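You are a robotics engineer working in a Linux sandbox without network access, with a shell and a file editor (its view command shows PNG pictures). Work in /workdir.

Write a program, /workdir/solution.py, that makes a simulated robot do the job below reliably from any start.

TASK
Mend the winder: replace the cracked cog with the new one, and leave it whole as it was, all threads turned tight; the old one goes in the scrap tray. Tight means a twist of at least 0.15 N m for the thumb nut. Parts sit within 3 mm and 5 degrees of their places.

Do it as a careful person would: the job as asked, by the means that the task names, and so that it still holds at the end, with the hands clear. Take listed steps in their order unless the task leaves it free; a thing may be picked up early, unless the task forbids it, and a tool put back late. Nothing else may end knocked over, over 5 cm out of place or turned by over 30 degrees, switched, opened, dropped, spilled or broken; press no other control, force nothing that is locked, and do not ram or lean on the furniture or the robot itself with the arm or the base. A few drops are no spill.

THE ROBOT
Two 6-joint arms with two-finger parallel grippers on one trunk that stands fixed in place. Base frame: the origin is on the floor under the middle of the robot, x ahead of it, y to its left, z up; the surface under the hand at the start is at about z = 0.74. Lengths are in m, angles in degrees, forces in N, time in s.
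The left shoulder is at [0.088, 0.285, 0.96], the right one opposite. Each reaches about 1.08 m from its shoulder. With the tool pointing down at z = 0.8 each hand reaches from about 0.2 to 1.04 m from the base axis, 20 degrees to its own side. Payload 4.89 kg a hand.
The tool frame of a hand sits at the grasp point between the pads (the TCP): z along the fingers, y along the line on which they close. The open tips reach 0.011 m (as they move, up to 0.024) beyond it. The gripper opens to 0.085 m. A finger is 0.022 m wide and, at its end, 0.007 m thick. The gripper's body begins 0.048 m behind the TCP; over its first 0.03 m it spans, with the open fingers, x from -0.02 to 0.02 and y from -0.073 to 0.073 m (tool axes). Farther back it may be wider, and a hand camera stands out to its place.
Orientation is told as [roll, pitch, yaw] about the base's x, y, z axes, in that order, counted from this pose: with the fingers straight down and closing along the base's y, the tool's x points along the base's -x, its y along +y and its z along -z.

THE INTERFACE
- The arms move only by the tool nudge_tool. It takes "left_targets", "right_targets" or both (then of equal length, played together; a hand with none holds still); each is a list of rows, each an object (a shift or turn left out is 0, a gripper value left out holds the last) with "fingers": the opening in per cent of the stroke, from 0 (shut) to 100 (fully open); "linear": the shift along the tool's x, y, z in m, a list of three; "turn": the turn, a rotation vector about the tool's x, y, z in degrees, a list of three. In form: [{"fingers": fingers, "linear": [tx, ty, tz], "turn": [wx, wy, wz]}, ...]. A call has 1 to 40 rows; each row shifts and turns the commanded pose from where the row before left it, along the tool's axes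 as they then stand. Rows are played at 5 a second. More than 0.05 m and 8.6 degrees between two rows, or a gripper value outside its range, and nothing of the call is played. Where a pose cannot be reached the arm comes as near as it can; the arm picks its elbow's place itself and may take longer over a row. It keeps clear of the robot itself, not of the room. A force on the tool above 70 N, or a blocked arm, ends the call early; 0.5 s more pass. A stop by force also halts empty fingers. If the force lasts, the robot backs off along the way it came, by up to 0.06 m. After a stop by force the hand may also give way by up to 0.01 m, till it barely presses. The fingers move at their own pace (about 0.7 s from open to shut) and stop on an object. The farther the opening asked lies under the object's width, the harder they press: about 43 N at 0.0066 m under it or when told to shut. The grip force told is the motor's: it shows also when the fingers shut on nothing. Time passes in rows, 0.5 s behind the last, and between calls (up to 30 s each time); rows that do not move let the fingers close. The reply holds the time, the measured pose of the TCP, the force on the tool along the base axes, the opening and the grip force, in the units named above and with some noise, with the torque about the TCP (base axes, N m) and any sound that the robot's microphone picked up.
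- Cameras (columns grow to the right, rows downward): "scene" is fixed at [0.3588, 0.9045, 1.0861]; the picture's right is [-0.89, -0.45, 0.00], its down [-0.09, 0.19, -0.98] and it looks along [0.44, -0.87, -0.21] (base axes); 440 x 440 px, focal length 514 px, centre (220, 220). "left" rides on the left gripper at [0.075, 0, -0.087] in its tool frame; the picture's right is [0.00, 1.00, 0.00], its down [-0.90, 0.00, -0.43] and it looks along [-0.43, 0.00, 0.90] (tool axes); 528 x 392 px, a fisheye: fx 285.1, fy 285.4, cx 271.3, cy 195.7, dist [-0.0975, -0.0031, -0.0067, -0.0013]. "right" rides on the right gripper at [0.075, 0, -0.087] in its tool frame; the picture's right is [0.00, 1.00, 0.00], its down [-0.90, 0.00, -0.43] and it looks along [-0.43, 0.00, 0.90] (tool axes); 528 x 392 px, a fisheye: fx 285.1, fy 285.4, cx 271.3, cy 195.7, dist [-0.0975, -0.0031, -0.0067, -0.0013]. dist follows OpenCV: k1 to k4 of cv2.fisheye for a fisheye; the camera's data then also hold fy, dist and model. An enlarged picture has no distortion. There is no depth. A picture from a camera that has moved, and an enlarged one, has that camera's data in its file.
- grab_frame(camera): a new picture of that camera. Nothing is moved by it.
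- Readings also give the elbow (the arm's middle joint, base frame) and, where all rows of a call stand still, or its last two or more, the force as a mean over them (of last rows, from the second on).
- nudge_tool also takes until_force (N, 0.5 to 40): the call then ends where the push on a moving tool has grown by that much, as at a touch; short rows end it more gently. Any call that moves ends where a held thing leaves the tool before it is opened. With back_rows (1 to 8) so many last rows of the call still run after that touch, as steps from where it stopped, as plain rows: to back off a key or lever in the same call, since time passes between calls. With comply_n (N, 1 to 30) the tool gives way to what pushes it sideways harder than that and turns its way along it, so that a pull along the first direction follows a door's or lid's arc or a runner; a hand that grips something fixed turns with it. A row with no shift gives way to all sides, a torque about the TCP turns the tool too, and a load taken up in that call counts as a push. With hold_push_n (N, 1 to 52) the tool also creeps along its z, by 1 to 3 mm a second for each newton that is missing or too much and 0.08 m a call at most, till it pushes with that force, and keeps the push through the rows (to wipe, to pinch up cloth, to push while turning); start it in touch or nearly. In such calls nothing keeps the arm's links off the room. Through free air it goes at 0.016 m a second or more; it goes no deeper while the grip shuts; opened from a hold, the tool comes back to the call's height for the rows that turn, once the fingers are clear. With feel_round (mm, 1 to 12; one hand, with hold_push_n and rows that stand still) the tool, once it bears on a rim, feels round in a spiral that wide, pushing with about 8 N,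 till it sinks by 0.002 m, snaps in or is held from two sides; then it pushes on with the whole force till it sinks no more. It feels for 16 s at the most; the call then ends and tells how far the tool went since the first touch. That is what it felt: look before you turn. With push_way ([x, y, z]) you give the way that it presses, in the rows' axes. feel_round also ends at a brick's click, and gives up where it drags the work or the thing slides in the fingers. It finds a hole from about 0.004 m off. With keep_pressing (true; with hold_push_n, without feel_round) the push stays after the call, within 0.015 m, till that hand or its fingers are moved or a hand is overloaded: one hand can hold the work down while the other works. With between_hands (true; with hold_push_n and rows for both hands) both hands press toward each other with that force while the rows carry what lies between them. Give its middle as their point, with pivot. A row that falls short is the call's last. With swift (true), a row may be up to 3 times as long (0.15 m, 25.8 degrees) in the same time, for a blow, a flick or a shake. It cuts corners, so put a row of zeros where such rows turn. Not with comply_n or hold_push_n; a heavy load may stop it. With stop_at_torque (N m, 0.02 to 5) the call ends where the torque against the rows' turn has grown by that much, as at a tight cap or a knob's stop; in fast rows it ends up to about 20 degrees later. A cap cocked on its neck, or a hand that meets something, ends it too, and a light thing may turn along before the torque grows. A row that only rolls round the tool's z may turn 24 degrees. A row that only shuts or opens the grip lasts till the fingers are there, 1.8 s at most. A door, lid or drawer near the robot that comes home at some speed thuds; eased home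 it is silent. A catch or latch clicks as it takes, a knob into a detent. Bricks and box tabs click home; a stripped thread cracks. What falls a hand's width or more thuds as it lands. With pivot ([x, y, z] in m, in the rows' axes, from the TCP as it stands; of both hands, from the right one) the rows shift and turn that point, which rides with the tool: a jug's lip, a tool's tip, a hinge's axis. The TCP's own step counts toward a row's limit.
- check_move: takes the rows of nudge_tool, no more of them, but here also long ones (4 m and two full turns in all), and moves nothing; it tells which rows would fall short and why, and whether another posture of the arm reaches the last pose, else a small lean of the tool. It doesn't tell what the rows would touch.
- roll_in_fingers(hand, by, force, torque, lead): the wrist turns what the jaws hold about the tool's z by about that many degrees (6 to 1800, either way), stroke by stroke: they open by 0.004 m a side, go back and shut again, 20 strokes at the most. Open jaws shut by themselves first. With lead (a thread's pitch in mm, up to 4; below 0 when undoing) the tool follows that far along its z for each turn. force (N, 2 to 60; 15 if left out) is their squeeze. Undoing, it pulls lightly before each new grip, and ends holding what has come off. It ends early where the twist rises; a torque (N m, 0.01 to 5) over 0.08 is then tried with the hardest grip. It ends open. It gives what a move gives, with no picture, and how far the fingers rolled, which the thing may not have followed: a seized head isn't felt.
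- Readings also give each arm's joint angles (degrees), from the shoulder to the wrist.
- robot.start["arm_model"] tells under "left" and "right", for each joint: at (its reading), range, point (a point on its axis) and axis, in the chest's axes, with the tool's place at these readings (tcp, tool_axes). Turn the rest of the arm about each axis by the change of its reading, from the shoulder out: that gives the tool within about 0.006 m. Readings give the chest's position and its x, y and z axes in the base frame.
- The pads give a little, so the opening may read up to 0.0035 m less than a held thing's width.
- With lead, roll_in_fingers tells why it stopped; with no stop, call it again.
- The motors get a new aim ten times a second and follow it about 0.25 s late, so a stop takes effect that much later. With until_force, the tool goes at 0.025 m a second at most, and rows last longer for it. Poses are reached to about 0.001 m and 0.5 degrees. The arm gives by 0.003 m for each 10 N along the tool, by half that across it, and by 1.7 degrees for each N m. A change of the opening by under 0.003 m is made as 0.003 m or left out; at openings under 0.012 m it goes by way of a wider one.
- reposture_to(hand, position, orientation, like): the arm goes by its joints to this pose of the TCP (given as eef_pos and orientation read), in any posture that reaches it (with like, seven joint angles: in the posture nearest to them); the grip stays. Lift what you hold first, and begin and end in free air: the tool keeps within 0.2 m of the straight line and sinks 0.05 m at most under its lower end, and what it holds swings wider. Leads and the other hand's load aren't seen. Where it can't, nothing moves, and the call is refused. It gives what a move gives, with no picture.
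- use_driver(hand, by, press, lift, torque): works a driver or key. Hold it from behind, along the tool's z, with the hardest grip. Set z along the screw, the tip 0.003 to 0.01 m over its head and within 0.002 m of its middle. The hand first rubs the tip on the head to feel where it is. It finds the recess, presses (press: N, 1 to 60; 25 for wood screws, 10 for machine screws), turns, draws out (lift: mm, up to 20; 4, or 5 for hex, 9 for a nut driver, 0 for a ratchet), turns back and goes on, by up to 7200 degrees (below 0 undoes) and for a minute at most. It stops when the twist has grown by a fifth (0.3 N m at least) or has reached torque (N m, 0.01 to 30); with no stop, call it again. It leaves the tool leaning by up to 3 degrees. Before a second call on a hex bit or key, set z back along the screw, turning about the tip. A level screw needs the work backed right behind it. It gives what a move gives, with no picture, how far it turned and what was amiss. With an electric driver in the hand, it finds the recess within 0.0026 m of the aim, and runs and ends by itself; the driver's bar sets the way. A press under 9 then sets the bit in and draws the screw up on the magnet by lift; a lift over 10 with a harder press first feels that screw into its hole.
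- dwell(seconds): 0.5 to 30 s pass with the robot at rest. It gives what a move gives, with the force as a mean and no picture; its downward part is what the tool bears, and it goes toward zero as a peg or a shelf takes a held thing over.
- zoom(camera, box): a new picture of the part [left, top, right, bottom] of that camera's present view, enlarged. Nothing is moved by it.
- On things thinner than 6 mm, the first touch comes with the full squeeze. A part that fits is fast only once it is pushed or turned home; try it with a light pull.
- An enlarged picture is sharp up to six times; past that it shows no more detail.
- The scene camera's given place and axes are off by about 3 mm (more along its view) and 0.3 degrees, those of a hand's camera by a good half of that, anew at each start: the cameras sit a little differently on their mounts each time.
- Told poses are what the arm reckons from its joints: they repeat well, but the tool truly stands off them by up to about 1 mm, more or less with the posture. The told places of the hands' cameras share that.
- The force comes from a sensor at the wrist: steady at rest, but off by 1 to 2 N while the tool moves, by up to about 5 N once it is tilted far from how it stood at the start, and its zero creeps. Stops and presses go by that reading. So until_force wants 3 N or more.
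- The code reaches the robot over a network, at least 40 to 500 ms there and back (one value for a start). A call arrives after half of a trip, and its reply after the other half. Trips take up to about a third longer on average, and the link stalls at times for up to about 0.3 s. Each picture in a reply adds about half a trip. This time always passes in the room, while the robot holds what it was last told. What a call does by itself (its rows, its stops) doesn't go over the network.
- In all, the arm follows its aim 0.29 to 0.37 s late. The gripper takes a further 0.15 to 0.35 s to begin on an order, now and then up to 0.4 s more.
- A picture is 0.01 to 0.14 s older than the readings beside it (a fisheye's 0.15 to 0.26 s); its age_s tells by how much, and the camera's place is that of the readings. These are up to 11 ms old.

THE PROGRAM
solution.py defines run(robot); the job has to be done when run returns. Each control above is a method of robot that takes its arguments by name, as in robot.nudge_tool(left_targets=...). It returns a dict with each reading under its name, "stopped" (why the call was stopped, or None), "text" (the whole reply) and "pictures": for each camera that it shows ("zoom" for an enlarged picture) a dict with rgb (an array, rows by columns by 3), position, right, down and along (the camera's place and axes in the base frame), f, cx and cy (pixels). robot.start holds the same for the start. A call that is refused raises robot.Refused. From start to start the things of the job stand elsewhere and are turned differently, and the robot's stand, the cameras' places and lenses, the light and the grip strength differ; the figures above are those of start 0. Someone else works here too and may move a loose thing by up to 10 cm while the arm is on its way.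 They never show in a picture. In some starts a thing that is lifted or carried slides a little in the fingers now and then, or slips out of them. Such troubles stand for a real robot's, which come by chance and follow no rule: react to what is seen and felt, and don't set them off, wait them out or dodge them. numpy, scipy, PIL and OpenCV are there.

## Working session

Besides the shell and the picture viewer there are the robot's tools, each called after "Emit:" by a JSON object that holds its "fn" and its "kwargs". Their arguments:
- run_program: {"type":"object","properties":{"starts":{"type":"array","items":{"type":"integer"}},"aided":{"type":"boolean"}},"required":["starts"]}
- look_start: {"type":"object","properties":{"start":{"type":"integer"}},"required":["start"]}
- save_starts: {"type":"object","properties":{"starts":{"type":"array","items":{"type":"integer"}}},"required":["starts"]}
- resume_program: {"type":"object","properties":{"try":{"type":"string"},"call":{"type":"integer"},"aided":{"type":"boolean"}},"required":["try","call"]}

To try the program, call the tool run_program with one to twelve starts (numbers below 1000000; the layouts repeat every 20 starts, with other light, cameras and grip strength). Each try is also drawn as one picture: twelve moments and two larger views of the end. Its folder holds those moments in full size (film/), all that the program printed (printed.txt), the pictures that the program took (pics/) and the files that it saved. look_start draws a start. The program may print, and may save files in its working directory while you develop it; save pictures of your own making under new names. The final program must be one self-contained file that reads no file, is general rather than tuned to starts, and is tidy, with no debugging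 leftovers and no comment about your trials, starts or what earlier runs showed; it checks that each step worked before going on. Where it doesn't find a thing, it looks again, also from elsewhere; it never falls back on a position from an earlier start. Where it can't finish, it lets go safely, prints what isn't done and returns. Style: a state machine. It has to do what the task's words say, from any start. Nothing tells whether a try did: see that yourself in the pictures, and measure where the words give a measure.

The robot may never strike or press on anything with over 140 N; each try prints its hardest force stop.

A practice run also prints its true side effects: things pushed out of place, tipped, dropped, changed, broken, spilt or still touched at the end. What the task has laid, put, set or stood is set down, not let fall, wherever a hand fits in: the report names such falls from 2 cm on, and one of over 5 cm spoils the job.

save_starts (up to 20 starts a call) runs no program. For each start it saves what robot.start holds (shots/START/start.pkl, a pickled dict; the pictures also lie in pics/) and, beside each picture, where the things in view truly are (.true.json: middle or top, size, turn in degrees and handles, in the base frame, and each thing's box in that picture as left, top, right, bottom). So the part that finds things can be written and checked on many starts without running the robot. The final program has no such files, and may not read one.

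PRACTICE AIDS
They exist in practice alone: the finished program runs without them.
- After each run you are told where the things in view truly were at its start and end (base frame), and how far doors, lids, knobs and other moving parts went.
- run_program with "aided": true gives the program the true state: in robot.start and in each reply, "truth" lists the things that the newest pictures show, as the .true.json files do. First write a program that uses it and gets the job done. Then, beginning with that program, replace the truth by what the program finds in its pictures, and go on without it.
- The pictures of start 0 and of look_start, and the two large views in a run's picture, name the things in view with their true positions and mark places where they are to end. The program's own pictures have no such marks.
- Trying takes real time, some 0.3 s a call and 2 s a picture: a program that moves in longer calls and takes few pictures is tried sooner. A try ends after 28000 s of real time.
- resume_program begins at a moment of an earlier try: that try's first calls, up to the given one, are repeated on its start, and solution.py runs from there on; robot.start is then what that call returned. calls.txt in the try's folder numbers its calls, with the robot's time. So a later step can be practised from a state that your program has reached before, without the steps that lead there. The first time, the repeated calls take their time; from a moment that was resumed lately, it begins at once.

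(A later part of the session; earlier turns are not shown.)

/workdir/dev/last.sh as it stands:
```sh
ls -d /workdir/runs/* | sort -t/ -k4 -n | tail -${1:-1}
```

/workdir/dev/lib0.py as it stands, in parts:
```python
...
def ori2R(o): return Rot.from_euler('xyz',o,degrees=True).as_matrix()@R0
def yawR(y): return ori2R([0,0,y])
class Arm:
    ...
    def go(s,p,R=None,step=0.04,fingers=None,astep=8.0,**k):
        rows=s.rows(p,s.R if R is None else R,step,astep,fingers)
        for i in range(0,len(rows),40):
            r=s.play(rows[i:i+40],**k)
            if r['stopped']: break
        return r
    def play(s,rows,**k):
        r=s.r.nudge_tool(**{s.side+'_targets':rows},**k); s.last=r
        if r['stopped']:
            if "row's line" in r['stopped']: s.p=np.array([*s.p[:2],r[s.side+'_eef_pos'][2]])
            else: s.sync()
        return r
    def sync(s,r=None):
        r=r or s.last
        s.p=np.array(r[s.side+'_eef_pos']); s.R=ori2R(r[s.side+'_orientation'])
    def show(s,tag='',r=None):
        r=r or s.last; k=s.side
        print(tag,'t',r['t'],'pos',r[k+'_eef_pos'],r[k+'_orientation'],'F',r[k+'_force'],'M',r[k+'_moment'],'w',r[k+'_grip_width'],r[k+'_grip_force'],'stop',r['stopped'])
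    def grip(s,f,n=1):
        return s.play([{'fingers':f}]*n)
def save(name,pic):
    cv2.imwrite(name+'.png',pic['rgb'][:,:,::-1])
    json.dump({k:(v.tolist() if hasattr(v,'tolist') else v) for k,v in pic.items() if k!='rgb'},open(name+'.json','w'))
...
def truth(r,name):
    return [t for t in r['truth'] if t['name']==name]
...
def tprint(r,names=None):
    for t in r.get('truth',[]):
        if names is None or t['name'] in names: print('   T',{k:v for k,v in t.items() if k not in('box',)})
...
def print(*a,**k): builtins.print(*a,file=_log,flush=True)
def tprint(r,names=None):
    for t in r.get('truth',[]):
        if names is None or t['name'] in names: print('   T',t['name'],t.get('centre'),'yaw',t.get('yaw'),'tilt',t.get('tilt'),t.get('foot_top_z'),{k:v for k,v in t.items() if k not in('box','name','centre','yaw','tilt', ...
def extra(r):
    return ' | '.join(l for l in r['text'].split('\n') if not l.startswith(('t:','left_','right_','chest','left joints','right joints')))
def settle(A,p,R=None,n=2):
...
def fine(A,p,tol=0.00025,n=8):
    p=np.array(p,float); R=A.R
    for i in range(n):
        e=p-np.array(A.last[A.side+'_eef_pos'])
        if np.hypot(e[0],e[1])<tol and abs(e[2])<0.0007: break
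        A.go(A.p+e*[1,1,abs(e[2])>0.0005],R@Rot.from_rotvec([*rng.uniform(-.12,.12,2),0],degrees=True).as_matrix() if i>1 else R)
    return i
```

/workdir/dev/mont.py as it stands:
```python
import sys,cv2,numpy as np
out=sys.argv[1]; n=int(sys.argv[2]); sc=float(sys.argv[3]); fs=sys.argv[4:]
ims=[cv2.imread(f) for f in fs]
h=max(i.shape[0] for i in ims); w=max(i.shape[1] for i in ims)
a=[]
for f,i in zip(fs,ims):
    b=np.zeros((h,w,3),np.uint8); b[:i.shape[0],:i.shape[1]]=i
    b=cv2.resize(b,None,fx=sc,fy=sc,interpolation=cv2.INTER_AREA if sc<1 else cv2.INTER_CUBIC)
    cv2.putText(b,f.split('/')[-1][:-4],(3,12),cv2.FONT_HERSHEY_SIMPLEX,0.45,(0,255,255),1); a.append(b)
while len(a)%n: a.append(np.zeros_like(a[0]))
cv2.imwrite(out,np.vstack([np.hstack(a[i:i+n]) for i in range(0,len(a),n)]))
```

```bash
cd /workdir; cd $(sh dev/last.sh); pwd; sed 's/stop stopped in row \([0-9]*\).*/STOP \1/' log.txt; tail -2 calls.txt;  python3 ../../dev/mont.py ../../out/m.png 4 0.7 e[3467].png
```

```text
/workdir/runs/012_start1
grip cog t 355.7 pos [0.5408, -0.0121, 0.784] [-0.1, 0.0, -0.1] F [0.5, -0.1, 0.8] M [0.02, 0.05, 0.01] w 0.0175 40.0 stop None
   T large gear [0.651, 0.19, 0.785] yaw -90.0 tilt 0 [0.764, 0.806] 
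   T cog [0.653, 0.112, 0.817] yaw -110.0 tilt 0 [0.796, 0.838] 
   T winder base [0.655, 0.143, 0.811] yaw -90.0 tilt 0 [0.74, 0.882] 
ins 0 0 tries 4 at [0.1 0. ] end [-3.000e-01  3.000e-01  8.082e+02] [0.2, 0.0, 1.0] stopped in row
ins 1 0 tries 2 at [0.9 0.1] end [1.100e+00 1.000e-01 8.261e+02] [-2.4, -0.1, -0.1] stopped in row
ins 2 0 tries 3 at [2. 0.] end [ 2.400e+00 -1.000e-01  8.266e+02] [-2.8, 0.8, -0.2] stopped in row
ins 3 0 tries 0 at [ 2.8 -0.1] end [2.300e+00 1.000e-01 8.226e+02] [-2.6, 1.1, -0.4] stopped in row
ins -1 0 tries 7 at [-1.3 -0.2] end [-8.000e-01  2.000e-01  8.082e+02] [1.8, 0.4, 0.7] stopped in row
ins -2 0 tries 6 at [-1.8  0. ] end [-1.300e+00  3.000e-01  8.175e+02] [4.2, -0.2, -1.0] stopped in row
ins -3 0 tries 5 at [-3.1 -0.1] end [-3.200e+00  1.000e-01  8.234e+02] [3.7, 1.2, -0.3] stopped in row
ins 0 -1 tries 3 at [ 0.  -0.9] end [ 4.000e-01 -7.000e-01  8.283e+02] [-1.7, 1.8, -0.2] stopped in row
ins 0 -2 tries 7 at [-0.2 -1.8] end [-1.000e-01 -1.500e+00  8.236e+02] [1.5, 0.8, 0.7] stopped in row
ins 0 -3 tries 7 at [-0.1 -3.1] end [-2.000e-01 -2.300e+00  8.229e+02] [1.7, 1.5, -0.6] stopped in row
ins 0 1 tries 7 at [0.1 0.9] end [-4.000e-01  1.600e+00  8.239e+02] [1.4, 1.0, 0.9] stopped in row
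ins 0 2 tries 7 at [0.  1.3] end [-2.000e-01  2.300e+00  8.248e+02] [0.6, 1.2, -1.2] stopped in row
ins 0 3 tries 7 at [-0.2  2.8] end [-2.000e-01  3.600e+00  8.277e+02] [0.6, 1.1, 0.8] stopped in row
   T large gear [0.651, 0.198, 0.785] yaw -90.0 tilt 0 [0.764, 0.806] 
   T cog [0.651, 0.117, 0.808] yaw -112.0 tilt 7 [0.785, 0.832] 
   T winder base [0.654, 0.151, 0.811] yaw -90.0 tilt 0 [0.74, 0.882] 
final t 507.9 pos [0.6513, 0.1132, 0.8262] [6.1, 0.0, 0.4] F [0.7, 6.0, 2.4] M [0.08, 0.1, 0.01] w 0.0175 41.4 STOP 7
   T large gear [0.651, 0.195, 0.785] yaw -90.0 tilt 0 [0.764, 0.806] 
   T cog [0.65, 0.117, 0.785] yaw -112.0 tilt 0 [0.764, 0.806] 
grip cover t 523.1 pos [0.6501, 0.46, 0.7631] [0.0, 5.5, -89.7] F [0.3, 0.2, 0.6] M [-0.03, 0.06, 0.01] w 0.048 40.4 stop None
   T gear cover [0.654, 0.179, 0.828] yaw -90.0 tilt 0 [0.823, 0.832] 
ins 0 0 tries 7 at [ 0.4 -0.2] end [5.000e-01 1.000e+00 8.293e+02] [1.3, 0.3, 0.4] stopped in row
ins 1 0 tries 7 at [ 0.6 -0.8] end [ 8.000e-01 -1.000e-01  8.292e+02] [1.5, -0.5, 1.1] stopped in row
ins 2 0 tries 7 at [ 2.5 -0.2] end [2.600e+00 3.000e-01 8.292e+02] [1.1, 0.0, 1.7] stopped in row
ins 3 0 tries 7 at [2.6 0.3] end [3.000e+00 2.000e-01 8.294e+02] [1.8, 0.0, 0.7] stopped in row
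ins -1 0 tries 3 at [-0.8  0.1] end [ -1.    1.  829.3] [-0.1, -0.7, 1.8] stopped in row
ins -2 0 tries 4 at [-2.   0.2] end [-2.200e+00 -1.000e-01  8.293e+02] [1.3, -0.1, 1.0] stopped in row
ins -3 0 tries 5 at [-3.  -0.2] end [-3.000e+00  5.000e-01  8.292e+02] [-0.1, -0.5, 0.9] stopped in row
ins 0 -1 tries 7 at [ 0.  -0.7] end [ 3.000e-01 -7.000e-01  8.292e+02] [1.0, 0.2, 1.6] stopped in row
ins 0 -2 tries 7 at [ 0.  -1.2] end [ 6.000e-01 -1.000e+00  8.293e+02] [0.7, -0.6, 1.4] stopped in row
ins 0 -3 tries 7 at [-0.1 -3.9] end [-3.000e-01 -3.300e+00  8.293e+02] [0.5, -0.1, 0.8] stopped in row
ins 0 1 tries 6 at [0.  1.2] end [  0.    1.6 829.3] [1.0, -0.6, 1.0] stopped in row
ins 0 2 tries 2 at [0.2 1.9] end [2.000e-01 2.100e+00 8.294e+02] [0.9, 0.6, 1.1] stopped in row
ins 0 3 tries 6 at [0.  2.8] end [3.000e-01 3.800e+00 8.293e+02] [0.8, -0.7, 1.4] stopped in row
   T large gear [0.651, 0.195, 0.785] yaw -90.0 tilt 0 [0.764, 0.806] 
   T cog [0.651, 0.117, 0.785] yaw -113.0 tilt 0 [0.764, 0.806] 
   T gear cover [0.652, 0.162, 0.815] yaw -90.0 tilt 0 [0.81, 0.82] 
   T winder base [0.654, 0.148, 0.811] yaw -90.0 tilt 0 [0.74, 0.882] 
final t 674.8 pos [0.6511, 0.158, 0.8293] [-0.2, 5.4, -89.7] F [0.6, 0.1, 1.6] M [0.02, 0.04, 0.01] w 0.048 39.6 STOP 6
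   T large gear [0.651, 0.195, 0.785] yaw -90.0 tilt 0 [0.764, 0.806] 
   T cog [0.651, 0.117, 0.785] yaw -113.0 tilt 0 [0.764, 0.806] 
   T gear cover [0.652, 0.16, 0.81] yaw -90.0 tilt 0 [0.806, 0.815] 
448 677.6 s nudge_tool
449 677.9 s grab_frame
```

View /workdir/out/m.png

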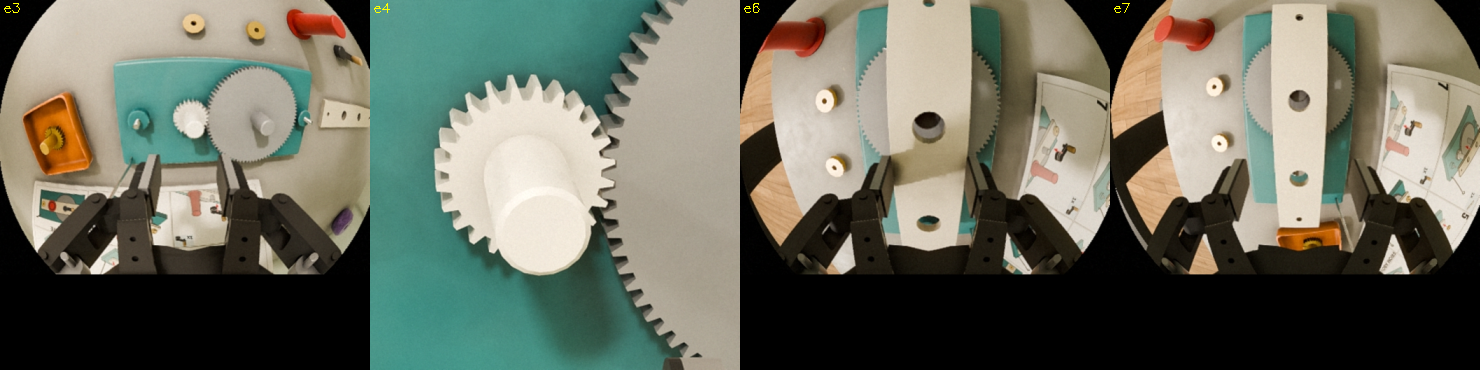

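```bash
cd /workdir; cat > dev/e10.py <<'E'
def run(robot):
    L=Arm(robot,'left')
    def o(tag):
        r=L.last; eR=Rot.from_matrix(ori2R(r['left_orientation'])@L.R.T).as_rotvec(degrees=True)
        print(tag,np.round((np.array(r['left_eef_pos'])-L.p)*1e3,1),np.round(eR,1),r['left_force'],r['left_joint angles'],extra(r)[:30])
    L.go([0.6,0.45,0.8],yawR(0),fingers=0); o('a')
    for i in range(4):
        L.play([{'turn':[0.04,0,0]}]*10); o('t0.04x10')
    for i in range(4):
        L.play([{'turn':[-0.04,0,0]}]*10); o('t-0.04x10')
    for i in range(3):
        k=fine(L,[0.6+0.001*i,0.45,0.8]); o(f'fine{k}')
    for i in range(5):
        L.go([0.6,0.45,0.772]);  k=fine(L,[0.6,0.45,0.772]); o(f'fine{k}')
        L.go([*L.p[:2],0.75],step=0.002,until_force=6); o('touch')
    L.go([0.6,0.45,0.8]); o('up')
    for i in range(12):
        L.go(L.p+[0.0002,0,0]); o('dx')
E
cat dev/lib0.py dev/e10.py > solution.py
```

```text
(no output)
```

Emit:
{"fn": "run_program", "kwargs": {"starts": [1]}}

```text
start 1: the program ran to its end; ended at 98 s after 72 calls; force stops 0; side effects: none; picture: runs/013_start1/film.png
truly, at the start (base frame, m): large gear middle [0.65, 0.19, 0.785], turned -90.0 degrees; cog middle [0.541, -0.012, 0.761], turned -110.0 degrees; gear cover middle [0.65, 0.16, 0.78], turned -90.0 degrees; yarn core middle [0.65, 0.112, 0.841], turned -90.0 degrees; thumb nut middle [0.65, 0.267, 0.79], turned -90.0 degrees; thumb nut middle [0.65, 0.054, 0.79], turned -90.0 degrees; crank middle [0.65, 0.207, 0.819], turned -90.0 degrees; scrap top [0.675, -0.082, 0.744], turned 101.0 degrees; scrap tray middle [0.675, -0.082, 0.752], turned 101.0 degrees; leaflet middle [0.864, 0.023, 0.873], turned -90.0 degrees
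truly, at the end (base frame, m): large gear middle [0.65, 0.19, 0.785], turned -90.0 degrees; cog middle [0.541, -0.012, 0.761], turned -110.0 degrees; gear cover middle [0.65, 0.16, 0.78], turned -90.0 degrees; yarn core middle [0.65, 0.112, 0.841], turned -90.0 degrees; thumb nut middle [0.65, 0.267, 0.79], turned -90.0 degrees; thumb nut middle [0.65, 0.054, 0.79], turned -90.0 degrees; crank middle [0.65, 0.207, 0.819], turned -90.0 degrees; scrap top [0.675, -0.082, 0.744], turned 101.0 degrees; winder base middle [0.653, 0.143, 0.811], turned -90.0 degrees; scrap tray middle [0.675, -0.082, 0.752], turned 101.0 degrees; leaflet middle [0.864, 0.023, 0.873], turned -90.0 degrees
```

```bash
cd /workdir; cd $(sh dev/last.sh); pwd; cat log.txt; tail -1 calls.txt; cd ../012_start1; for f in e0 e2 e3 e5; do cut -c1-170 $f.json; echo; done
```

```text
/workdir/runs/013_start1
a [-0.8  0.1  0.2] [0.1 0.  0.1] [1.0, -0.6, 0.1] [-17.5, 24.5, 0.0, 116.5, 141.1, 90.1, -17.4] 
t0.04x10 [-0.9  0.4 -0.2] [-0.6  0.1  0.1] [1.5, -0.7, 0.6] [-17.8, 24.5, 0.0, 116.3, 140.6, 89.5, -17.8] 
t0.04x10 [-0.9  0.3 -0.1] [-0.6  0.1  0.1] [0.8, -0.8, 0.2] [-17.8, 24.5, 0.0, 116.3, 140.6, 89.5, -17.8] 
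t0.04x10 [-0.9  0.3 -0.1] [-1.  -0.1  0.1] [0.4, -0.7, 0.5] [-18.1, 24.5, 0.0, 116.5, 140.7, 89.0, -18.0] 
t0.04x10 [-0.9  0.5 -0. ] [-1.7  0.1  0.1] [0.5, -1.0, 0.5] [-18.4, 24.5, 0.0, 116.3, 140.1, 88.4, -18.3] 
t-0.04x10 [-0.9  0.3 -0. ] [-1.  -0.1  0.1] [0.3, -1.4, 0.3] [-18.1, 24.5, 0.0, 116.5, 140.7, 89.0, -18.0] 
t-0.04x10 [-0.9  0.4 -0. ] [-1.  -0.1  0.1] [0.3, -1.0, 0.8] [-18.1, 24.5, 0.0, 116.5, 140.7, 89.0, -18.0] 
t-0.04x10 [-0.9  0.3 -0. ] [-0.6  0.1  0.1] [-0.2, -1.1, 0.6] [-17.8, 24.5, 0.0, 116.3, 140.6, 89.5, -17.8] 
t-0.04x10 [-0.9  0.1 -0. ] [ 0.1 -0.1  0.1] [0.2, -1.1, -0.1] [-17.6, 24.5, 0.0, 116.6, 141.2, 90.0, -17.5] 
fine7 [0.  0.9 0.1] [0.2 0.  0.1] [0.1, -0.4, 0.7] [-17.6, 24.6, 0.0, 116.4, 141.1, 90.0, -17.5] 
fine7 [-0.4  0.8  0.4] [ 0.2 -0.   0.1] [0.8, -0.8, -0.1] [-17.6, 24.6, 0.0, 116.4, 141.1, 90.0, -17.5] 
fine7 [-0.2  0.2  0.3] [0.2 0.  0.1] [-0.2, -0.7, -0.5] [-17.4, 24.8, 0.0, 115.9, 140.9, 90.0, -17.3] 
fine7 [-0.4 -0.1  0.4] [0.2 0.  0.1] [-0.4, 0.0, -0.2] [-17.5, 27.9, 0.0, 117.1, 145.2, 90.0, -17.4] 
touch [-0.6  0.3  0. ] [0.2 0.  0.1] [-0.3, -1.2, 0.4] [-17.5, 29.0, 0.0, 117.3, 146.5, 90.0, -17.4] stopped in row 7 (left hand): 
fine7 [-0.1  0.7 -0.1] [0.1 0.1 0.1] [0.5, -0.6, -0.9] [-17.5, 28.0, 0.0, 117.1, 145.2, 90.0, -17.4] 
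touch [-0.3  0.4  0. ] [0.1 0.1 0.1] [0.6, -0.8, 0.4] [-17.5, 29.1, 0.0, 117.2, 146.4, 90.0, -17.4] stopped in row 7 (left hand): 
fine0 [ 0.1  0.2 -0.1] [0.1 0.  0.1] [-0.4, -0.5, -0.1] [-17.5, 28.0, 0.0, 117.1, 145.3, 90.0, -17.4] 
touch [-0.   0.2  0. ] [0.1 0.1 0.1] [-0.3, -1.3, 1.4] [-17.5, 29.1, 0.0, 117.3, 146.4, 90.0, -17.4] stopped in row 7 (left hand): 
fine0 [0.  0.1 0.3] [0.1 0.  0.1] [0.0, 0.0, -0.7] [-17.5, 27.9, 0.0, 117.2, 145.3, 90.0, -17.4] 
touch [0. 0. 0.] [0.1 0.1 0.1] [0.3, -0.3, 0.7] [-17.5, 29.0, 0.0, 117.3, 146.5, 90.0, -17.4] stopped in row 6 (left hand): 
fine0 [-0.1 -0.2 -0.4] [0.1 0.1 0.1] [-0.6, -0.5, -1.6] [-17.5, 28.0, 0.0, 117.2, 145.4, 90.0, -17.4] 
touch [0.5 0.3 0. ] [0.1 0.1 0.1] [0.0, -0.9, 0.8] [-17.5, 29.1, 0.0, 117.2, 146.4, 90.0, -17.4] stopped in row 7 (left hand): 
up [ 0.   0.9 -0.1] [0.1 0.  0.1] [-0.2, -0.4, -0.7] [-17.6, 24.6, 0.0, 116.5, 141.3, 90.0, -17.5] 
dx [-0.5  0.9 -0. ] [0.1 0.1 0.1] [-0.1, -1.0, 0.5] [-17.6, 24.6, 0.0, 116.5, 141.2, 90.0, -17.5] 
dx [-0.7  0.9 -0. ] [0.1 0.1 0.1] [0.1, -0.4, 0.2] [-17.6, 24.6, 0.0, 116.5, 141.2, 90.0, -17.5] 
dx [ 0.7  0.2 -0.1] [0.1 0.1 0.1] [0.5, -1.1, 0.1] [-17.5, 24.7, 0.0, 116.2, 141.1, 90.0, -17.4] 
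dx [ 0.5  0.2 -0. ] [0.1 0.1 0.1] [0.5, -0.7, 0.1] [-17.5, 24.7, 0.0, 116.2, 141.1, 90.0, -17.4] 
dx [ 0.3  0.2 -0.1] [0.1 0.1 0.1] [0.4, -0.7, 0.4] [-17.5, 24.7, 0.0, 116.2, 141.1, 90.0, -17.4] 
dx [ 0.1  0.2 -0.1] [0.1 0.1 0.1] [0.7, -0.6, 0.2] [-17.5, 24.7, 0.0, 116.2, 141.1, 90.0, -17.4] 
dx [-0.1  0.2 -0.1] [0.1 0.1 0.1] [0.3, -0.7, 0.5] [-17.5, 24.7, 0.0, 116.2, 141.1, 90.0, -17.4] 
dx [-0.3  0.2 -0.1] [0.1 0.1 0.1] [0.9, -0.8, 0.2] [-17.5, 24.7, 0.0, 116.2, 141.1, 90.0, -17.4] 
dx [0.3 0.8 0.1] [0.1 0.1 0.1] [0.1, -0.6, 0.3] [-17.5, 24.8, 0.0, 116.1, 141.0, 90.0, -17.4] 
dx [0.1 0.7 0.2] [0.1 0.1 0.1] [0.0, -1.0, 0.2] [-17.5, 24.8, 0.0, 116.1, 141.0, 90.0, -17.4] 
dx [-0.1  0.7  0.1] [0.1 0.1 0.1] [-0.2, -0.4, 0.2] [-17.5, 24.8, 0.0, 116.1, 141.0, 90.0, -17.4] 
dx [-0.3  0.8  0.2] [0.1 0.1 0.1] [0.2, -0.6, 0.7] [-17.5, 24.8, 0.0, 116.1, 141.0, 90.0, -17.4] 
72 97.9 s nudge_tool
{"position": [0.5765, 0.1128, 0.9271], "right": [0.0028, 1.0, -0.0022], "down": [0.9026, -0.0016, 0.4305], "along": [0.4304, -0.0033, -0.9026], "f": 285.1, "cx": 271.3, "

{"position": [0.5767, 0.1063, 0.9194], "right": [-0.0043, 0.9953, 0.0966], "down": [0.9056, -0.0371, 0.4226], "along": [0.4242, 0.0894, -0.9012], "f": 285.1, "cx": 271.3,

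{"position": [0.5762, 0.0955, 0.9735], "right": [-0.0051, 0.9952, 0.0974], "down": [0.9067, -0.0366, 0.4202], "along": [0.4218, 0.0905, -0.9022], "f": 285.1, "cx": 271.3,

{"position": [0.6529, 0.2443, 0.9407], "right": [1.0, 0.003, -0.0001], "down": [0.0029, -0.9395, 0.3425], "along": [0.001, -0.3425, -0.9395], "f": 285.1, "cx": 271.3, "cy
```

```bash
cd /workdir; python3 - <<'E'
s=open('dev/lib0.py').read()
s=s.replace("""s.p=np.array([*s.p[:2],r[s.side+'_eef_pos'][2]])
""","""s.p=np.array([*s.p[:2],r[s.side+'_eef_pos'][2]]); s.R=ori2R(r[s.side+'_orientation'])
""")
open('dev/lib0.py','w').write(s)
E
cat > dev/e11.py <<'E'
def run(robot):
    L=Arm(robot,'left')
    def pic(n):
        r=robot.grab_frame(camera='left'); save(n,r['pictures']['left']); return r
    def T(name,near=None):
        t=truth(pic('x'),name)
        if near is not None: t.sort(key=lambda a:np.linalg.norm(np.array(a['centre'][:2])-near))
        return np.array(t[0]['centre'][:2])
    def pick(xy,z,yaw,op):
        L.go([*L.p[:2],0.9]); L.go([*xy,0.9],yawR(yaw),fingers=op); L.go([*xy,z]); settle(L,[*xy,z],yawR(yaw)); L.grip(0); L.show('grip')
    def feel(f,w=4):
        r=L.play([{}]*3,hold_push_n=f,feel_round=w); L.sync(r); L.show('feel'); print('   ',extra(r))
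    pick([0.541,-0.012],0.784,0,45)
    L.go([0.541,-0.012,0.84]); L.go([0.6535,0.112,0.84]); L.go([0.6535,0.112,0.82],step=0.002,until_force=4); L.show('touch')
    feel(12); tprint(pic('x'),['cog','large gear'])
    L.grip(45)
    pick([0.65,0.46],0.763,-90,80)
    L.go([0.65,0.46,0.84]); L.go([0.651,0.158,0.84]); g=T('large gear'); 
    L.go([g[0]+0.001,g[1]-0.033,0.834]); L.go([*L.p[:2],0.79],step=0.003,until_force=8); L.show('touch')
    feel(15); tprint(pic('x'),['gear cover','cog','large gear'])
    L.grip(80)
    for k,(xy,y,off) in enumerate([([0.542,0.122],-0.1065,0),([0.542,0.2],0.1065,0.001)]):
        pick(xy,0.7645,0,45); L.go([*xy,0.825]); c=T('gear cover')+[off,y]
        L.go([*c,0.825],yawR(90)); fine(L,[*c,0.822]); L.go([*L.p[:2],0.81],step=0.001,until_force=4); L.show('nut touch')
        ref=pic(f'n{k}'); tprint(ref,['thumb nut'])
        p=L.p.copy()
        for s in range(16):
            z=p[2]-0.0005*s
            if s==0:
                r=L.go([*p[:2],z-0.0015],yawR(-89.9),astep=15,stop_at_torque=0.25)
            else:
                L.grip(0)
                r=L.go([*p[:2],z-0.0005],yawR(-89.9),astep=20 if s<11 else 6,stop_at_torque=0.2)
            L.show(f'stroke {s}'); print('   ',extra(r)[:150])
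            if s<3 or s>10: tprint(pic('x'),['thumb nut'])
            if r['stopped']: break
            L.grip(42); L.go([*p[:2],z-0.0005],yawR(0),astep=23); L.go(L.p,yawR(90),astep=23)
        L.play([{}]*3); L.show('still')
        L.grip(42)
    for name,xy,z,yaw,op,y,dz in [('yarn core',[0.511,0.28],0.806,0,80,-0.048,0.054),('crank',[0.531,0.381],0.767,-90,60,0.03,0.055)]:
        pick(xy,z,yaw,op); L.go([*xy,z+dz+0.02]); c=T('gear cover')+[0,y]
        L.go([*c,z+dz+0.02]); fine(L,[*c,z+dz+0.014])
        for i in range(12):
            L.go(L.p-[0,0,0.002]); L.show('push'); print('   ',extra(L.last)) if extra(L.last) else 0
            if L.last['left_force'][2]>22: break
        tprint(pic('x'),[name])
        L.go([*L.p[:2],z+dz]); L.grip(op); L.go([*L.p[:2],0.93]); tprint(pic('x'),[name,'gear cover'])
E
cat dev/lib0.py dev/e11.py > solution.py
```

```text
(no output)
```

Emit:
{"fn": "resume_program", "kwargs": {"try": "011_start1", "call": 178, "aided": true}}

```text
start 1: the program ran to its end; ended at 835 s after 282 calls; force stops 0; side effects: none; picture: runs/014_start1/film.png
truly, at the start (base frame, m): large gear middle [0.65, 0.19, 0.785], turned -90.0 degrees; cog middle [0.541, -0.012, 0.761], turned -110.0 degrees; gear cover middle [0.65, 0.16, 0.78], turned -90.0 degrees; yarn core middle [0.65, 0.112, 0.841], turned -90.0 degrees; thumb nut middle [0.65, 0.267, 0.79], turned -90.0 degrees; thumb nut middle [0.65, 0.054, 0.79], turned -90.0 degrees; crank middle [0.65, 0.207, 0.819], turned -90.0 degrees; scrap top [0.675, -0.082, 0.744], turned 101.0 degrees; scrap tray middle [0.675, -0.082, 0.752], turned 101.0 degrees; leaflet middle [0.864, 0.023, 0.873], turned -90.0 degrees
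truly, at the end (base frame, m): large gear middle [0.653, 0.192, 0.785], turned -90.0 degrees; gear cover middle [0.653, 0.161, 0.78], turned -91.0 degrees; yarn core middle [0.652, 0.113, 0.841], turned -98.0 degrees; thumb nut middle [0.618, 0.318, 0.745], turned 113.0 degrees; thumb nut middle [0.651, 0.055, 0.79], turned -4.0 degrees; crank middle [0.652, 0.209, 0.819], turned -87.0 degrees; cracked cog middle [0.677, -0.082, 0.765], turned -90.0 degrees; scrap top [0.675, -0.082, 0.744], turned 101.0 degrees; winder base middle [0.655, 0.144, 0.811], turned -91.0 degrees; leaflet middle [0.864, 0.023, 0.873], turned -90.0 degrees; scrap tray middle [0.675, -0.082, 0.752], turned 101.0 degrees
```

```bash
cd /workdir; cd $(sh dev/last.sh); pwd; sed 's/stop stopped in row \([0-9]*\).*/STOP \1/; s/stop None//' log.txt | grep -v '^ *$' | cut -c1-220; tail -1 calls.txt
```

```text
/workdir/runs/014_start1
grip t 355.4 pos [0.5412, -0.0129, 0.7843] [0.4, 0.2, -0.1] F [0.2, 0.0, 1.0] M [0.05, 0.04, 0.0] w 0.0175 40.4 
touch t 360.3 pos [0.6528, 0.1111, 0.8351] [0.4, 0.2, -0.1] F [0.8, -0.8, 2.3] M [0.09, 0.15, 0.02] w 0.0175 40.8 STOP 5
feel t 366.8 pos [0.6513, 0.1126, 0.8079] [-0.1, -0.1, 0.0] F [1.1, -0.4, 1.2] M [0.04, 0.13, 0.01] w 0.0175 41.0 STOP 3
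    the left tool went since the first touch: [-0.0015, 0.0013, -0.027] | stopped in row 3 (left hand): it sank and bears again, or is held from two sides; the commanded pose is now the measured one
   T large gear [0.651, 0.19, 0.785] yaw -90.0 tilt 0 [0.764, 0.806] 
   T cog [0.652, 0.112, 0.785] yaw -110.0 tilt 0 [0.764, 0.806] 
grip t 377.8 pos [0.6498, 0.4601, 0.7631] [0.1, -0.1, -90.0] F [0.6, -0.1, 0.6] M [0.1, 0.09, 0.02] w 0.048 40.4 
touch t 384.8 pos [0.6518, 0.1576, 0.8276] [0.1, 0.0, -90.0] F [0.1, 0.1, -0.4] M [0.08, 0.03, 0.01] w 0.048 40.4 STOP 5
feel t 389.6 pos [0.6515, 0.1579, 0.7991] [0.0, -0.1, -89.8] F [0.1, -1.2, 1.4] M [0.11, 0.07, 0.05] w 0.048 40.2 STOP 3
    the left tool went since the first touch: [-0.0005, 0.0003, -0.0165] | stopped in row 3 (left hand): it sank and bears again, or is held from two sides; the commanded pose is now the measured one
   T large gear [0.651, 0.19, 0.785] yaw -90.0 tilt 0 [0.764, 0.806] 
   T cog [0.652, 0.112, 0.785] yaw -110.0 tilt 0 [0.764, 0.806] 
   T gear cover [0.652, 0.16, 0.78] yaw -90.0 tilt 0 [0.776, 0.785] 
grip t 402.0 pos [0.5424, 0.1219, 0.7641] [-0.2, 0.4, 0.0] F [0.8, -0.6, 0.3] M [0.1, 0.09, -0.01] w 0.0232 40.9 
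nut touch t 417.9 pos [0.6514, 0.0535, 0.8169] [0.2, 0.1, 90.0] F [0.5, 0.2, 2.1] M [-0.01, 0.07, 0.02] w 0.0232 40.8 STOP 8
   T thumb nut [0.542, 0.2, 0.745] yaw 5.0 tilt 0 [0.74, 0.749] 
   T thumb nut [0.652, 0.052, 0.798] yaw 112.0 tilt 1 [0.793, 0.803] 
stroke 0 t 421.6 pos [0.6513, 0.0531, 0.8148] [0.1, -0.1, -89.6] F [0.0, -0.4, -2.5] M [0.03, 0.1, 0.02] w 0.0232 40.3 
   T thumb nut [0.542, 0.2, 0.745] yaw 5.0 tilt 0 [0.74, 0.749] 
   T thumb nut [0.652, 0.053, 0.795] yaw -67.0 tilt 0 [0.791, 0.8] 
stroke 1 t 431.1 pos [0.6516, 0.054, 0.8159] [-0.1, 0.2, -89.7] F [-1.5, 2.5, 0.4] M [0.0, 0.08, 0.03] w 0.0232 40.4 
   T thumb nut [0.542, 0.2, 0.745] yaw 5.0 tilt 0 [0.74, 0.749] 
   T thumb nut [0.652, 0.053, 0.795] yaw 112.0 tilt 0 [0.79, 0.8] 
stroke 2 t 440.6 pos [0.6515, 0.054, 0.8153] [-0.1, 0.2, -89.9] F [-2.6, 3.3, 0.7] M [-0.05, -0.02, 0.03] w 0.0232 40.7 
   T thumb nut [0.542, 0.2, 0.745] yaw 5.0 tilt 0 [0.74, 0.749] 
   T thumb nut [0.652, 0.053, 0.794] yaw -67.0 tilt 0 [0.79, 0.799] 
stroke 3 t 450.1 pos [0.6514, 0.0541, 0.8148] [-0.1, 0.1, -89.6] F [-1.2, 2.4, 0.7] M [0.05, 0.14, 0.03] w 0.0232 41.0 
stroke 4 t 459.4 pos [0.6515, 0.0538, 0.8146] [-0.1, 0.1, -89.7] F [-1.1, 2.9, 1.1] M [0.03, 0.16, 0.01] w 0.0232 40.8 
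stroke 5 t 469.0 pos [0.6514, 0.054, 0.8139] [0.0, 0.3, -89.8] F [-0.2, 2.9, 1.2] M [-0.11, 0.32, 0.04] w 0.0232 40.7 
stroke 6 t 478.3 pos [0.6514, 0.054, 0.8137] [-0.1, 0.2, -89.6] F [-1.2, 2.5, 0.6] M [0.01, 0.13, 0.03] w 0.0232 40.9 
stroke 7 t 487.4 pos [0.6514, 0.0539, 0.8131] [-0.1, 0.1, -89.8] F [-1.6, 2.4, 1.6] M [0.05, 0.11, 0.01] w 0.0232 40.6 
stroke 8 t 496.7 pos [0.6514, 0.0541, 0.8129] [0.0, 0.3, -89.8] F [-1.7, 2.4, 1.6] M [0.03, 0.24, 0.04] w 0.0232 40.9 
stroke 9 t 505.6 pos [0.6512, 0.0541, 0.8121] [0.0, 0.3, -89.9] F [-0.3, 2.5, 1.1] M [-0.01, 0.3, 0.03] w 0.0232 40.7 
stroke 10 t 514.8 pos [0.6511, 0.054, 0.8114] [-0.1, 0.2, -89.6] F [-3.8, 1.8, 1.3] M [0.0, 0.06, 0.03] w 0.0232 40.9 
stroke 11 t 528.4 pos [0.6509, 0.0535, 0.8106] [-0.1, 0.3, -89.9] F [-3.9, 0.9, 1.3] M [-0.01, 0.21, 0.02] w 0.0232 41.0 
   T thumb nut [0.542, 0.2, 0.745] yaw 5.0 tilt 0 [0.74, 0.749] 
   T thumb nut [0.652, 0.053, 0.79] yaw 113.0 tilt 0 [0.785, 0.795] 
stroke 12 t 540.6 pos [0.6506, 0.0536, 0.8105] [0.2, 0.3, -25.4] F [0.0, 0.7, 1.9] M [0.03, 0.02, -0.15] w 0.0232 41.3 STOP 20
    stopped in row 20 (left hand): the torque grew by the amount asked; the commanded pose is now the measured one
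   T thumb nut [0.542, 0.2, 0.745] yaw 5.0 tilt 0 [0.74, 0.749] 
   T thumb nut [0.652, 0.053, 0.79] yaw -3.0 tilt 0 [0.785, 0.794] 
still t 542.5 pos [0.6506, 0.0536, 0.8104] [0.2, 0.3, -25.1] F [1.0, 0.8, 1.4] M [-0.05, 0.11, 0.04] w 0.0232 40.8 
grip t 552.7 pos [0.5423, 0.2002, 0.765] [-0.3, -0.3, 0.0] F [0.9, -0.5, 1.3] M [0.09, 0.13, 0.01] w 0.0248 40.3 
nut touch t 563.2 pos [0.6529, 0.2653, 0.818] [-0.2, 0.1, 89.9] F [1.0, -0.4, 1.0] M [0.07, 0.13, 0.01] w 0.0248 40.7 STOP 7
   T thumb nut [0.654, 0.264, 0.798] yaw 95.0 tilt 2 [0.793, 0.803] 
   T thumb nut [0.652, 0.053, 0.79] yaw -3.0 tilt 0 [0.785, 0.794] 
stroke 0 t 566.9 pos [0.6526, 0.265, 0.8178] [0.0, -0.1, -90.1] F [0.1, -0.3, 3.6] M [0.08, 0.06, 0.0] w 0.0248 40.3 
   T thumb nut [0.653, 0.266, 0.798] yaw -85.0 tilt 1 [0.793, 0.803] 
   T thumb nut [0.652, 0.053, 0.79] yaw -3.0 tilt 0 [0.785, 0.794] 
stroke 1 t 576.0 pos [0.6524, 0.265, 0.8165] [0.5, 0.0, -89.9] F [1.3, -0.2, 0.8] M [0.03, 0.18, 0.0] w 0.0253 40.6 
   T thumb nut [0.653, 0.263, 0.8] yaw 99.0 tilt 9 [0.793, 0.807] 
   T thumb nut [0.652, 0.053, 0.79] yaw -3.0 tilt 0 [0.785, 0.794] 
stroke 2 t 585.7 pos [0.6503, 0.2647, 0.8166] [-0.6, -0.1, -90.0] F [-8.1, -2.2, 2.1] M [0.05, 0.36, 0.03] w 0.0095 40.8 
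   T thumb nut [0.651, 0.276, 0.798] yaw -89.0 tilt 89 [0.781, 0.815] 
   T thumb nut [0.652, 0.055, 0.79] yaw -4.0 tilt 0 [0.785, 0.794] 
stroke 3 t 595.8 pos [0.6528, 0.2647, 0.8162] [0.1, 0.1, -89.7] F [1.4, -0.2, 1.1] M [0.02, 0.2, 0.0] w 0.0127 40.6 
stroke 4 t 605.5 pos [0.6528, 0.2655, 0.8162] [0.2, 0.0, -90.2] F [-0.2, -0.9, 3.9] M [0.12, 0.14, 0.01] w 0.0 33.0 
stroke 5 t 615.1 pos [0.6525, 0.2651, 0.8163] [0.1, 0.1, -90.1] F [0.2, 1.0, 3.9] M [-0.04, 0.08, 0.0] w 0.0 32.7 
stroke 6 t 624.5 pos [0.6531, 0.2658, 0.816] [0.2, 0.2, -90.2] F [0.7, 0.6, 6.0] M [0.0, 0.15, 0.01] w 0.0 32.8 
stroke 7 t 634.3 pos [0.6521, 0.2652, 0.8162] [0.1, 0.0, -90.3] F [-0.3, 0.6, 7.1] M [0.07, 0.07, 0.03] w 0.0 33.3 
stroke 8 t 644.0 pos [0.6525, 0.2655, 0.8162] [0.4, 0.1, -89.9] F [0.4, 1.4, 10.0] M [0.08, 0.21, 0.0] w 0.0 33.2 
stroke 9 t 654.4 pos [0.6533, 0.2655, 0.8162] [-0.1, -0.1, -90.3] F [-2.3, 2.2, 9.0] M [0.02, 0.11, 0.01] w 0.0 31.2 
stroke 10 t 664.8 pos [0.6539, 0.2668, 0.8127] [0.2, 0.0, -89.7] F [3.6, 3.9, 2.5] M [0.11, -0.01, 0.03] w 0.0055 40.0 
stroke 11 t 681.0 pos [0.6532, 0.2659, 0.8121] [0.1, 0.2, -89.9] F [-1.2, 2.4, 0.7] M [0.14, 0.1, 0.04] w 0.0055 39.2 
   T thumb nut [0.618, 0.318, 0.745] yaw 113.0 tilt 0 [0.74, 0.75] 
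   T thumb nut [0.652, 0.055, 0.79] yaw -3.0 tilt 0 [0.785, 0.794] 
stroke 12 t 696.2 pos [0.6533, 0.2656, 0.812] [0.2, 0.2, -89.9] F [2.4, 1.0, 2.2] M [0.07, 0.03, 0.02] w 0.0055 39.1 
   T thumb nut [0.618, 0.318, 0.745] yaw 113.0 tilt 0 [0.74, 0.75] 
   T thumb nut [0.652, 0.055, 0.79] yaw -3.0 tilt 0 [0.785, 0.794] 
stroke 13 t 712.0 pos [0.6534, 0.2658, 0.811] [-0.1, 0.2, -89.7] F [1.2, 4.2, 1.0] M [-0.03, 0.18, 0.04] w 0.0055 39.5 
   T thumb nut [0.618, 0.318, 0.745] yaw 113.0 tilt 0 [0.74, 0.75] 
   T thumb nut [0.652, 0.055, 0.79] yaw -3.0 tilt 0 [0.785, 0.794] 
stroke 14 t 727.7 pos [0.6533, 0.2655, 0.8108] [-0.1, 0.3, -89.8] F [0.3, 3.6, 2.9] M [-0.01, 0.13, 0.05] w 0.0055 39.6 
   T thumb nut [0.618, 0.318, 0.745] yaw 113.0 tilt 0 [0.74, 0.75] 
   T thumb nut [0.652, 0.055, 0.79] yaw -3.0 tilt 0 [0.785, 0.794] 
stroke 15 t 743.7 pos [0.6535, 0.2654, 0.8097] [-0.1, 0.2, -89.9] F [3.1, 1.6, 0.3] M [0.07, 0.1, 0.03] w 0.0055 40.2 
   T thumb nut [0.618, 0.318, 0.745] yaw 113.0 tilt 0 [0.74, 0.75] 
   T thumb nut [0.652, 0.055, 0.79] yaw -3.0 tilt 0 [0.785, 0.794] 
still t 750.6 pos [0.6533, 0.265, 0.8094] [0.0, -0.2, 90.0] F [1.2, 0.6, 0.7] M [-0.08, 0.17, 0.0] w 0.036 0.0 
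grip t 761.9 pos [0.5106, 0.28, 0.8058] [0.0, 0.0, 0.0] F [0.8, 1.1, 1.5] M [-0.14, 0.12, 0.01] w 0.0345 41.2 
push t 777.0 pos [0.6529, 0.1127, 0.872] [0.1, 0.0, 0.0] F [0.5, 0.0, -0.2] M [0.01, 0.06, 0.01] w 0.0345 41.4 
push t 778.1 pos [0.6528, 0.1127, 0.8708] [0.1, 0.0, 0.0] F [1.3, 0.1, 0.3] M [0.0, 0.19, 0.0] w 0.0345 40.6 
push t 779.2 pos [0.6527, 0.1128, 0.8685] [0.1, 0.0, 0.0] F [0.7, 0.2, 0.3] M [-0.01, 0.16, 0.01] w 0.0345 40.5 
push t 780.3 pos [0.6526, 0.1128, 0.8664] [0.1, 0.0, 0.0] F [0.6, 0.3, 0.5] M [-0.01, 0.15, 0.03] w 0.0345 41.0 
push t 781.3 pos [0.6526, 0.113, 0.864] [0.1, 0.0, 0.0] F [0.9, 0.2, 0.8] M [-0.01, 0.14, 0.02] w 0.0345 41.0 
push t 782.4 pos [0.6527, 0.113, 0.8619] [0.1, 0.0, 0.0] F [0.6, 0.0, 0.7] M [0.02, 0.09, 0.01] w 0.0345 40.8 
push t 783.5 pos [0.6526, 0.1128, 0.8597] [0.1, 0.0, 0.0] F [0.7, 0.2, 0.9] M [-0.02, 0.1, 0.01] w 0.0345 40.9 
push t 784.5 pos [0.6527, 0.1128, 0.8596] [0.1, -0.1, 0.0] F [0.5, 0.2, 3.8] M [-0.01, 0.11, 0.02] w 0.0345 40.5 
push t 785.6 pos [0.6527, 0.1128, 0.8596] [0.1, -0.1, 0.0] F [-0.2, 0.5, 8.3] M [0.0, 0.14, 0.02] w 0.0345 40.9 
push t 786.6 pos [0.6529, 0.1127, 0.8596] [0.1, -0.1, 0.0] F [-0.8, 0.9, 12.0] M [0.02, 0.24, 0.01] w 0.0345 40.7 
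push t 787.7 pos [0.653, 0.1127, 0.8595] [0.1, 0.0, 0.0] F [-2.2, 1.2, 16.7] M [0.08, 0.28, 0.0] w 0.0345 40.7 
push t 788.8 pos [0.6531, 0.1127, 0.8595] [0.1, -0.1, 0.0] F [-3.1, 1.7, 21.2] M [0.08, 0.28, 0.01] w 0.0345 41.0 
   T yarn core [0.654, 0.112, 0.841] yaw -90.0 tilt 1 [0.794, 0.889] 
   T gear cover [0.653, 0.161, 0.78] yaw -91.0 tilt 0 [0.776, 0.785] 
   T yarn core [0.653, 0.112, 0.841] yaw -90.0 tilt 0 [0.794, 0.889] 
grip t 803.6 pos [0.5314, 0.3813, 0.767] [-0.1, 0.0, -89.8] F [1.1, -0.3, 0.5] M [0.05, 0.17, 0.01] w 0.026 41.1 
push t 818.6 pos [0.6534, 0.1912, 0.8333] [-0.1, -0.1, -89.9] F [0.9, 0.1, 0.4] M [-0.02, 0.13, 0.0] w 0.026 40.7 
push t 819.7 pos [0.6534, 0.1912, 0.8329] [-0.1, -0.1, -89.9] F [0.3, 0.0, 3.7] M [0.05, 0.18, 0.02] w 0.026 40.8 
push t 820.8 pos [0.6535, 0.1911, 0.8329] [-0.1, 0.0, -89.9] F [-0.8, 0.2, 7.7] M [0.09, 0.2, 0.02] w 0.026 40.8 
push t 821.8 pos [0.6535, 0.1911, 0.8328] [-0.1, 0.0, -89.8] F [-2.1, 0.4, 12.0] M [0.12, 0.25, 0.03] w 0.026 40.8 
push t 822.9 pos [0.6537, 0.1906, 0.8326] [-0.1, -0.1, -89.9] F [-0.5, -1.7, 15.2] M [0.0, 0.37, 0.04] w 0.026 41.0 
push t 824.0 pos [0.6538, 0.1905, 0.8321] [-0.1, -0.2, -89.9] F [-1.5, -2.1, 19.1] M [0.05, 0.39, 0.02] w 0.026 40.6 
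push t 825.0 pos [0.6529, 0.1918, 0.8235] [-0.1, -0.1, -89.9] F [-1.3, 1.5, 2.9] M [0.04, 0.04, 0.01] w 0.026 41.1 
push t 826.1 pos [0.6531, 0.192, 0.8226] [-0.1, 0.0, -89.8] F [-3.9, 3.3, 8.4] M [0.04, 0.07, 0.01] w 0.026 39.8 
push t 827.2 pos [0.6531, 0.192, 0.8222] [-0.1, 0.0, -89.9] F [-4.8, 3.9, 12.6] M [0.02, 0.13, 0.01] w 0.026 40.7 
push t 828.2 pos [0.6532, 0.1916, 0.8219] [-0.1, 0.0, -89.9] F [-5.4, 3.5, 15.2] M [0.08, 0.15, 0.0] w 0.026 40.8 
push t 829.3 pos [0.6532, 0.1916, 0.8214] [-0.1, -0.1, -89.9] F [-6.6, 4.4, 19.5] M [-0.01, 0.13, 0.01] w 0.026 40.5 
    heard: snap
push t 830.4 pos [0.6528, 0.1917, 0.8209] [-0.1, 0.0, -89.9] F [-7.5, 4.5, 22.0] M [0.04, 0.17, -0.01] w 0.026 41.3 
   T crank [0.652, 0.208, 0.82] yaw -87.0 tilt 2 [0.795, 0.845] 
   T gear cover [0.653, 0.161, 0.78] yaw -91.0 tilt 0 [0.776, 0.785] 
   T crank [0.652, 0.209, 0.819] yaw -87.0 tilt 0 [0.795, 0.843] 
460 835.1 s grab_frame
```

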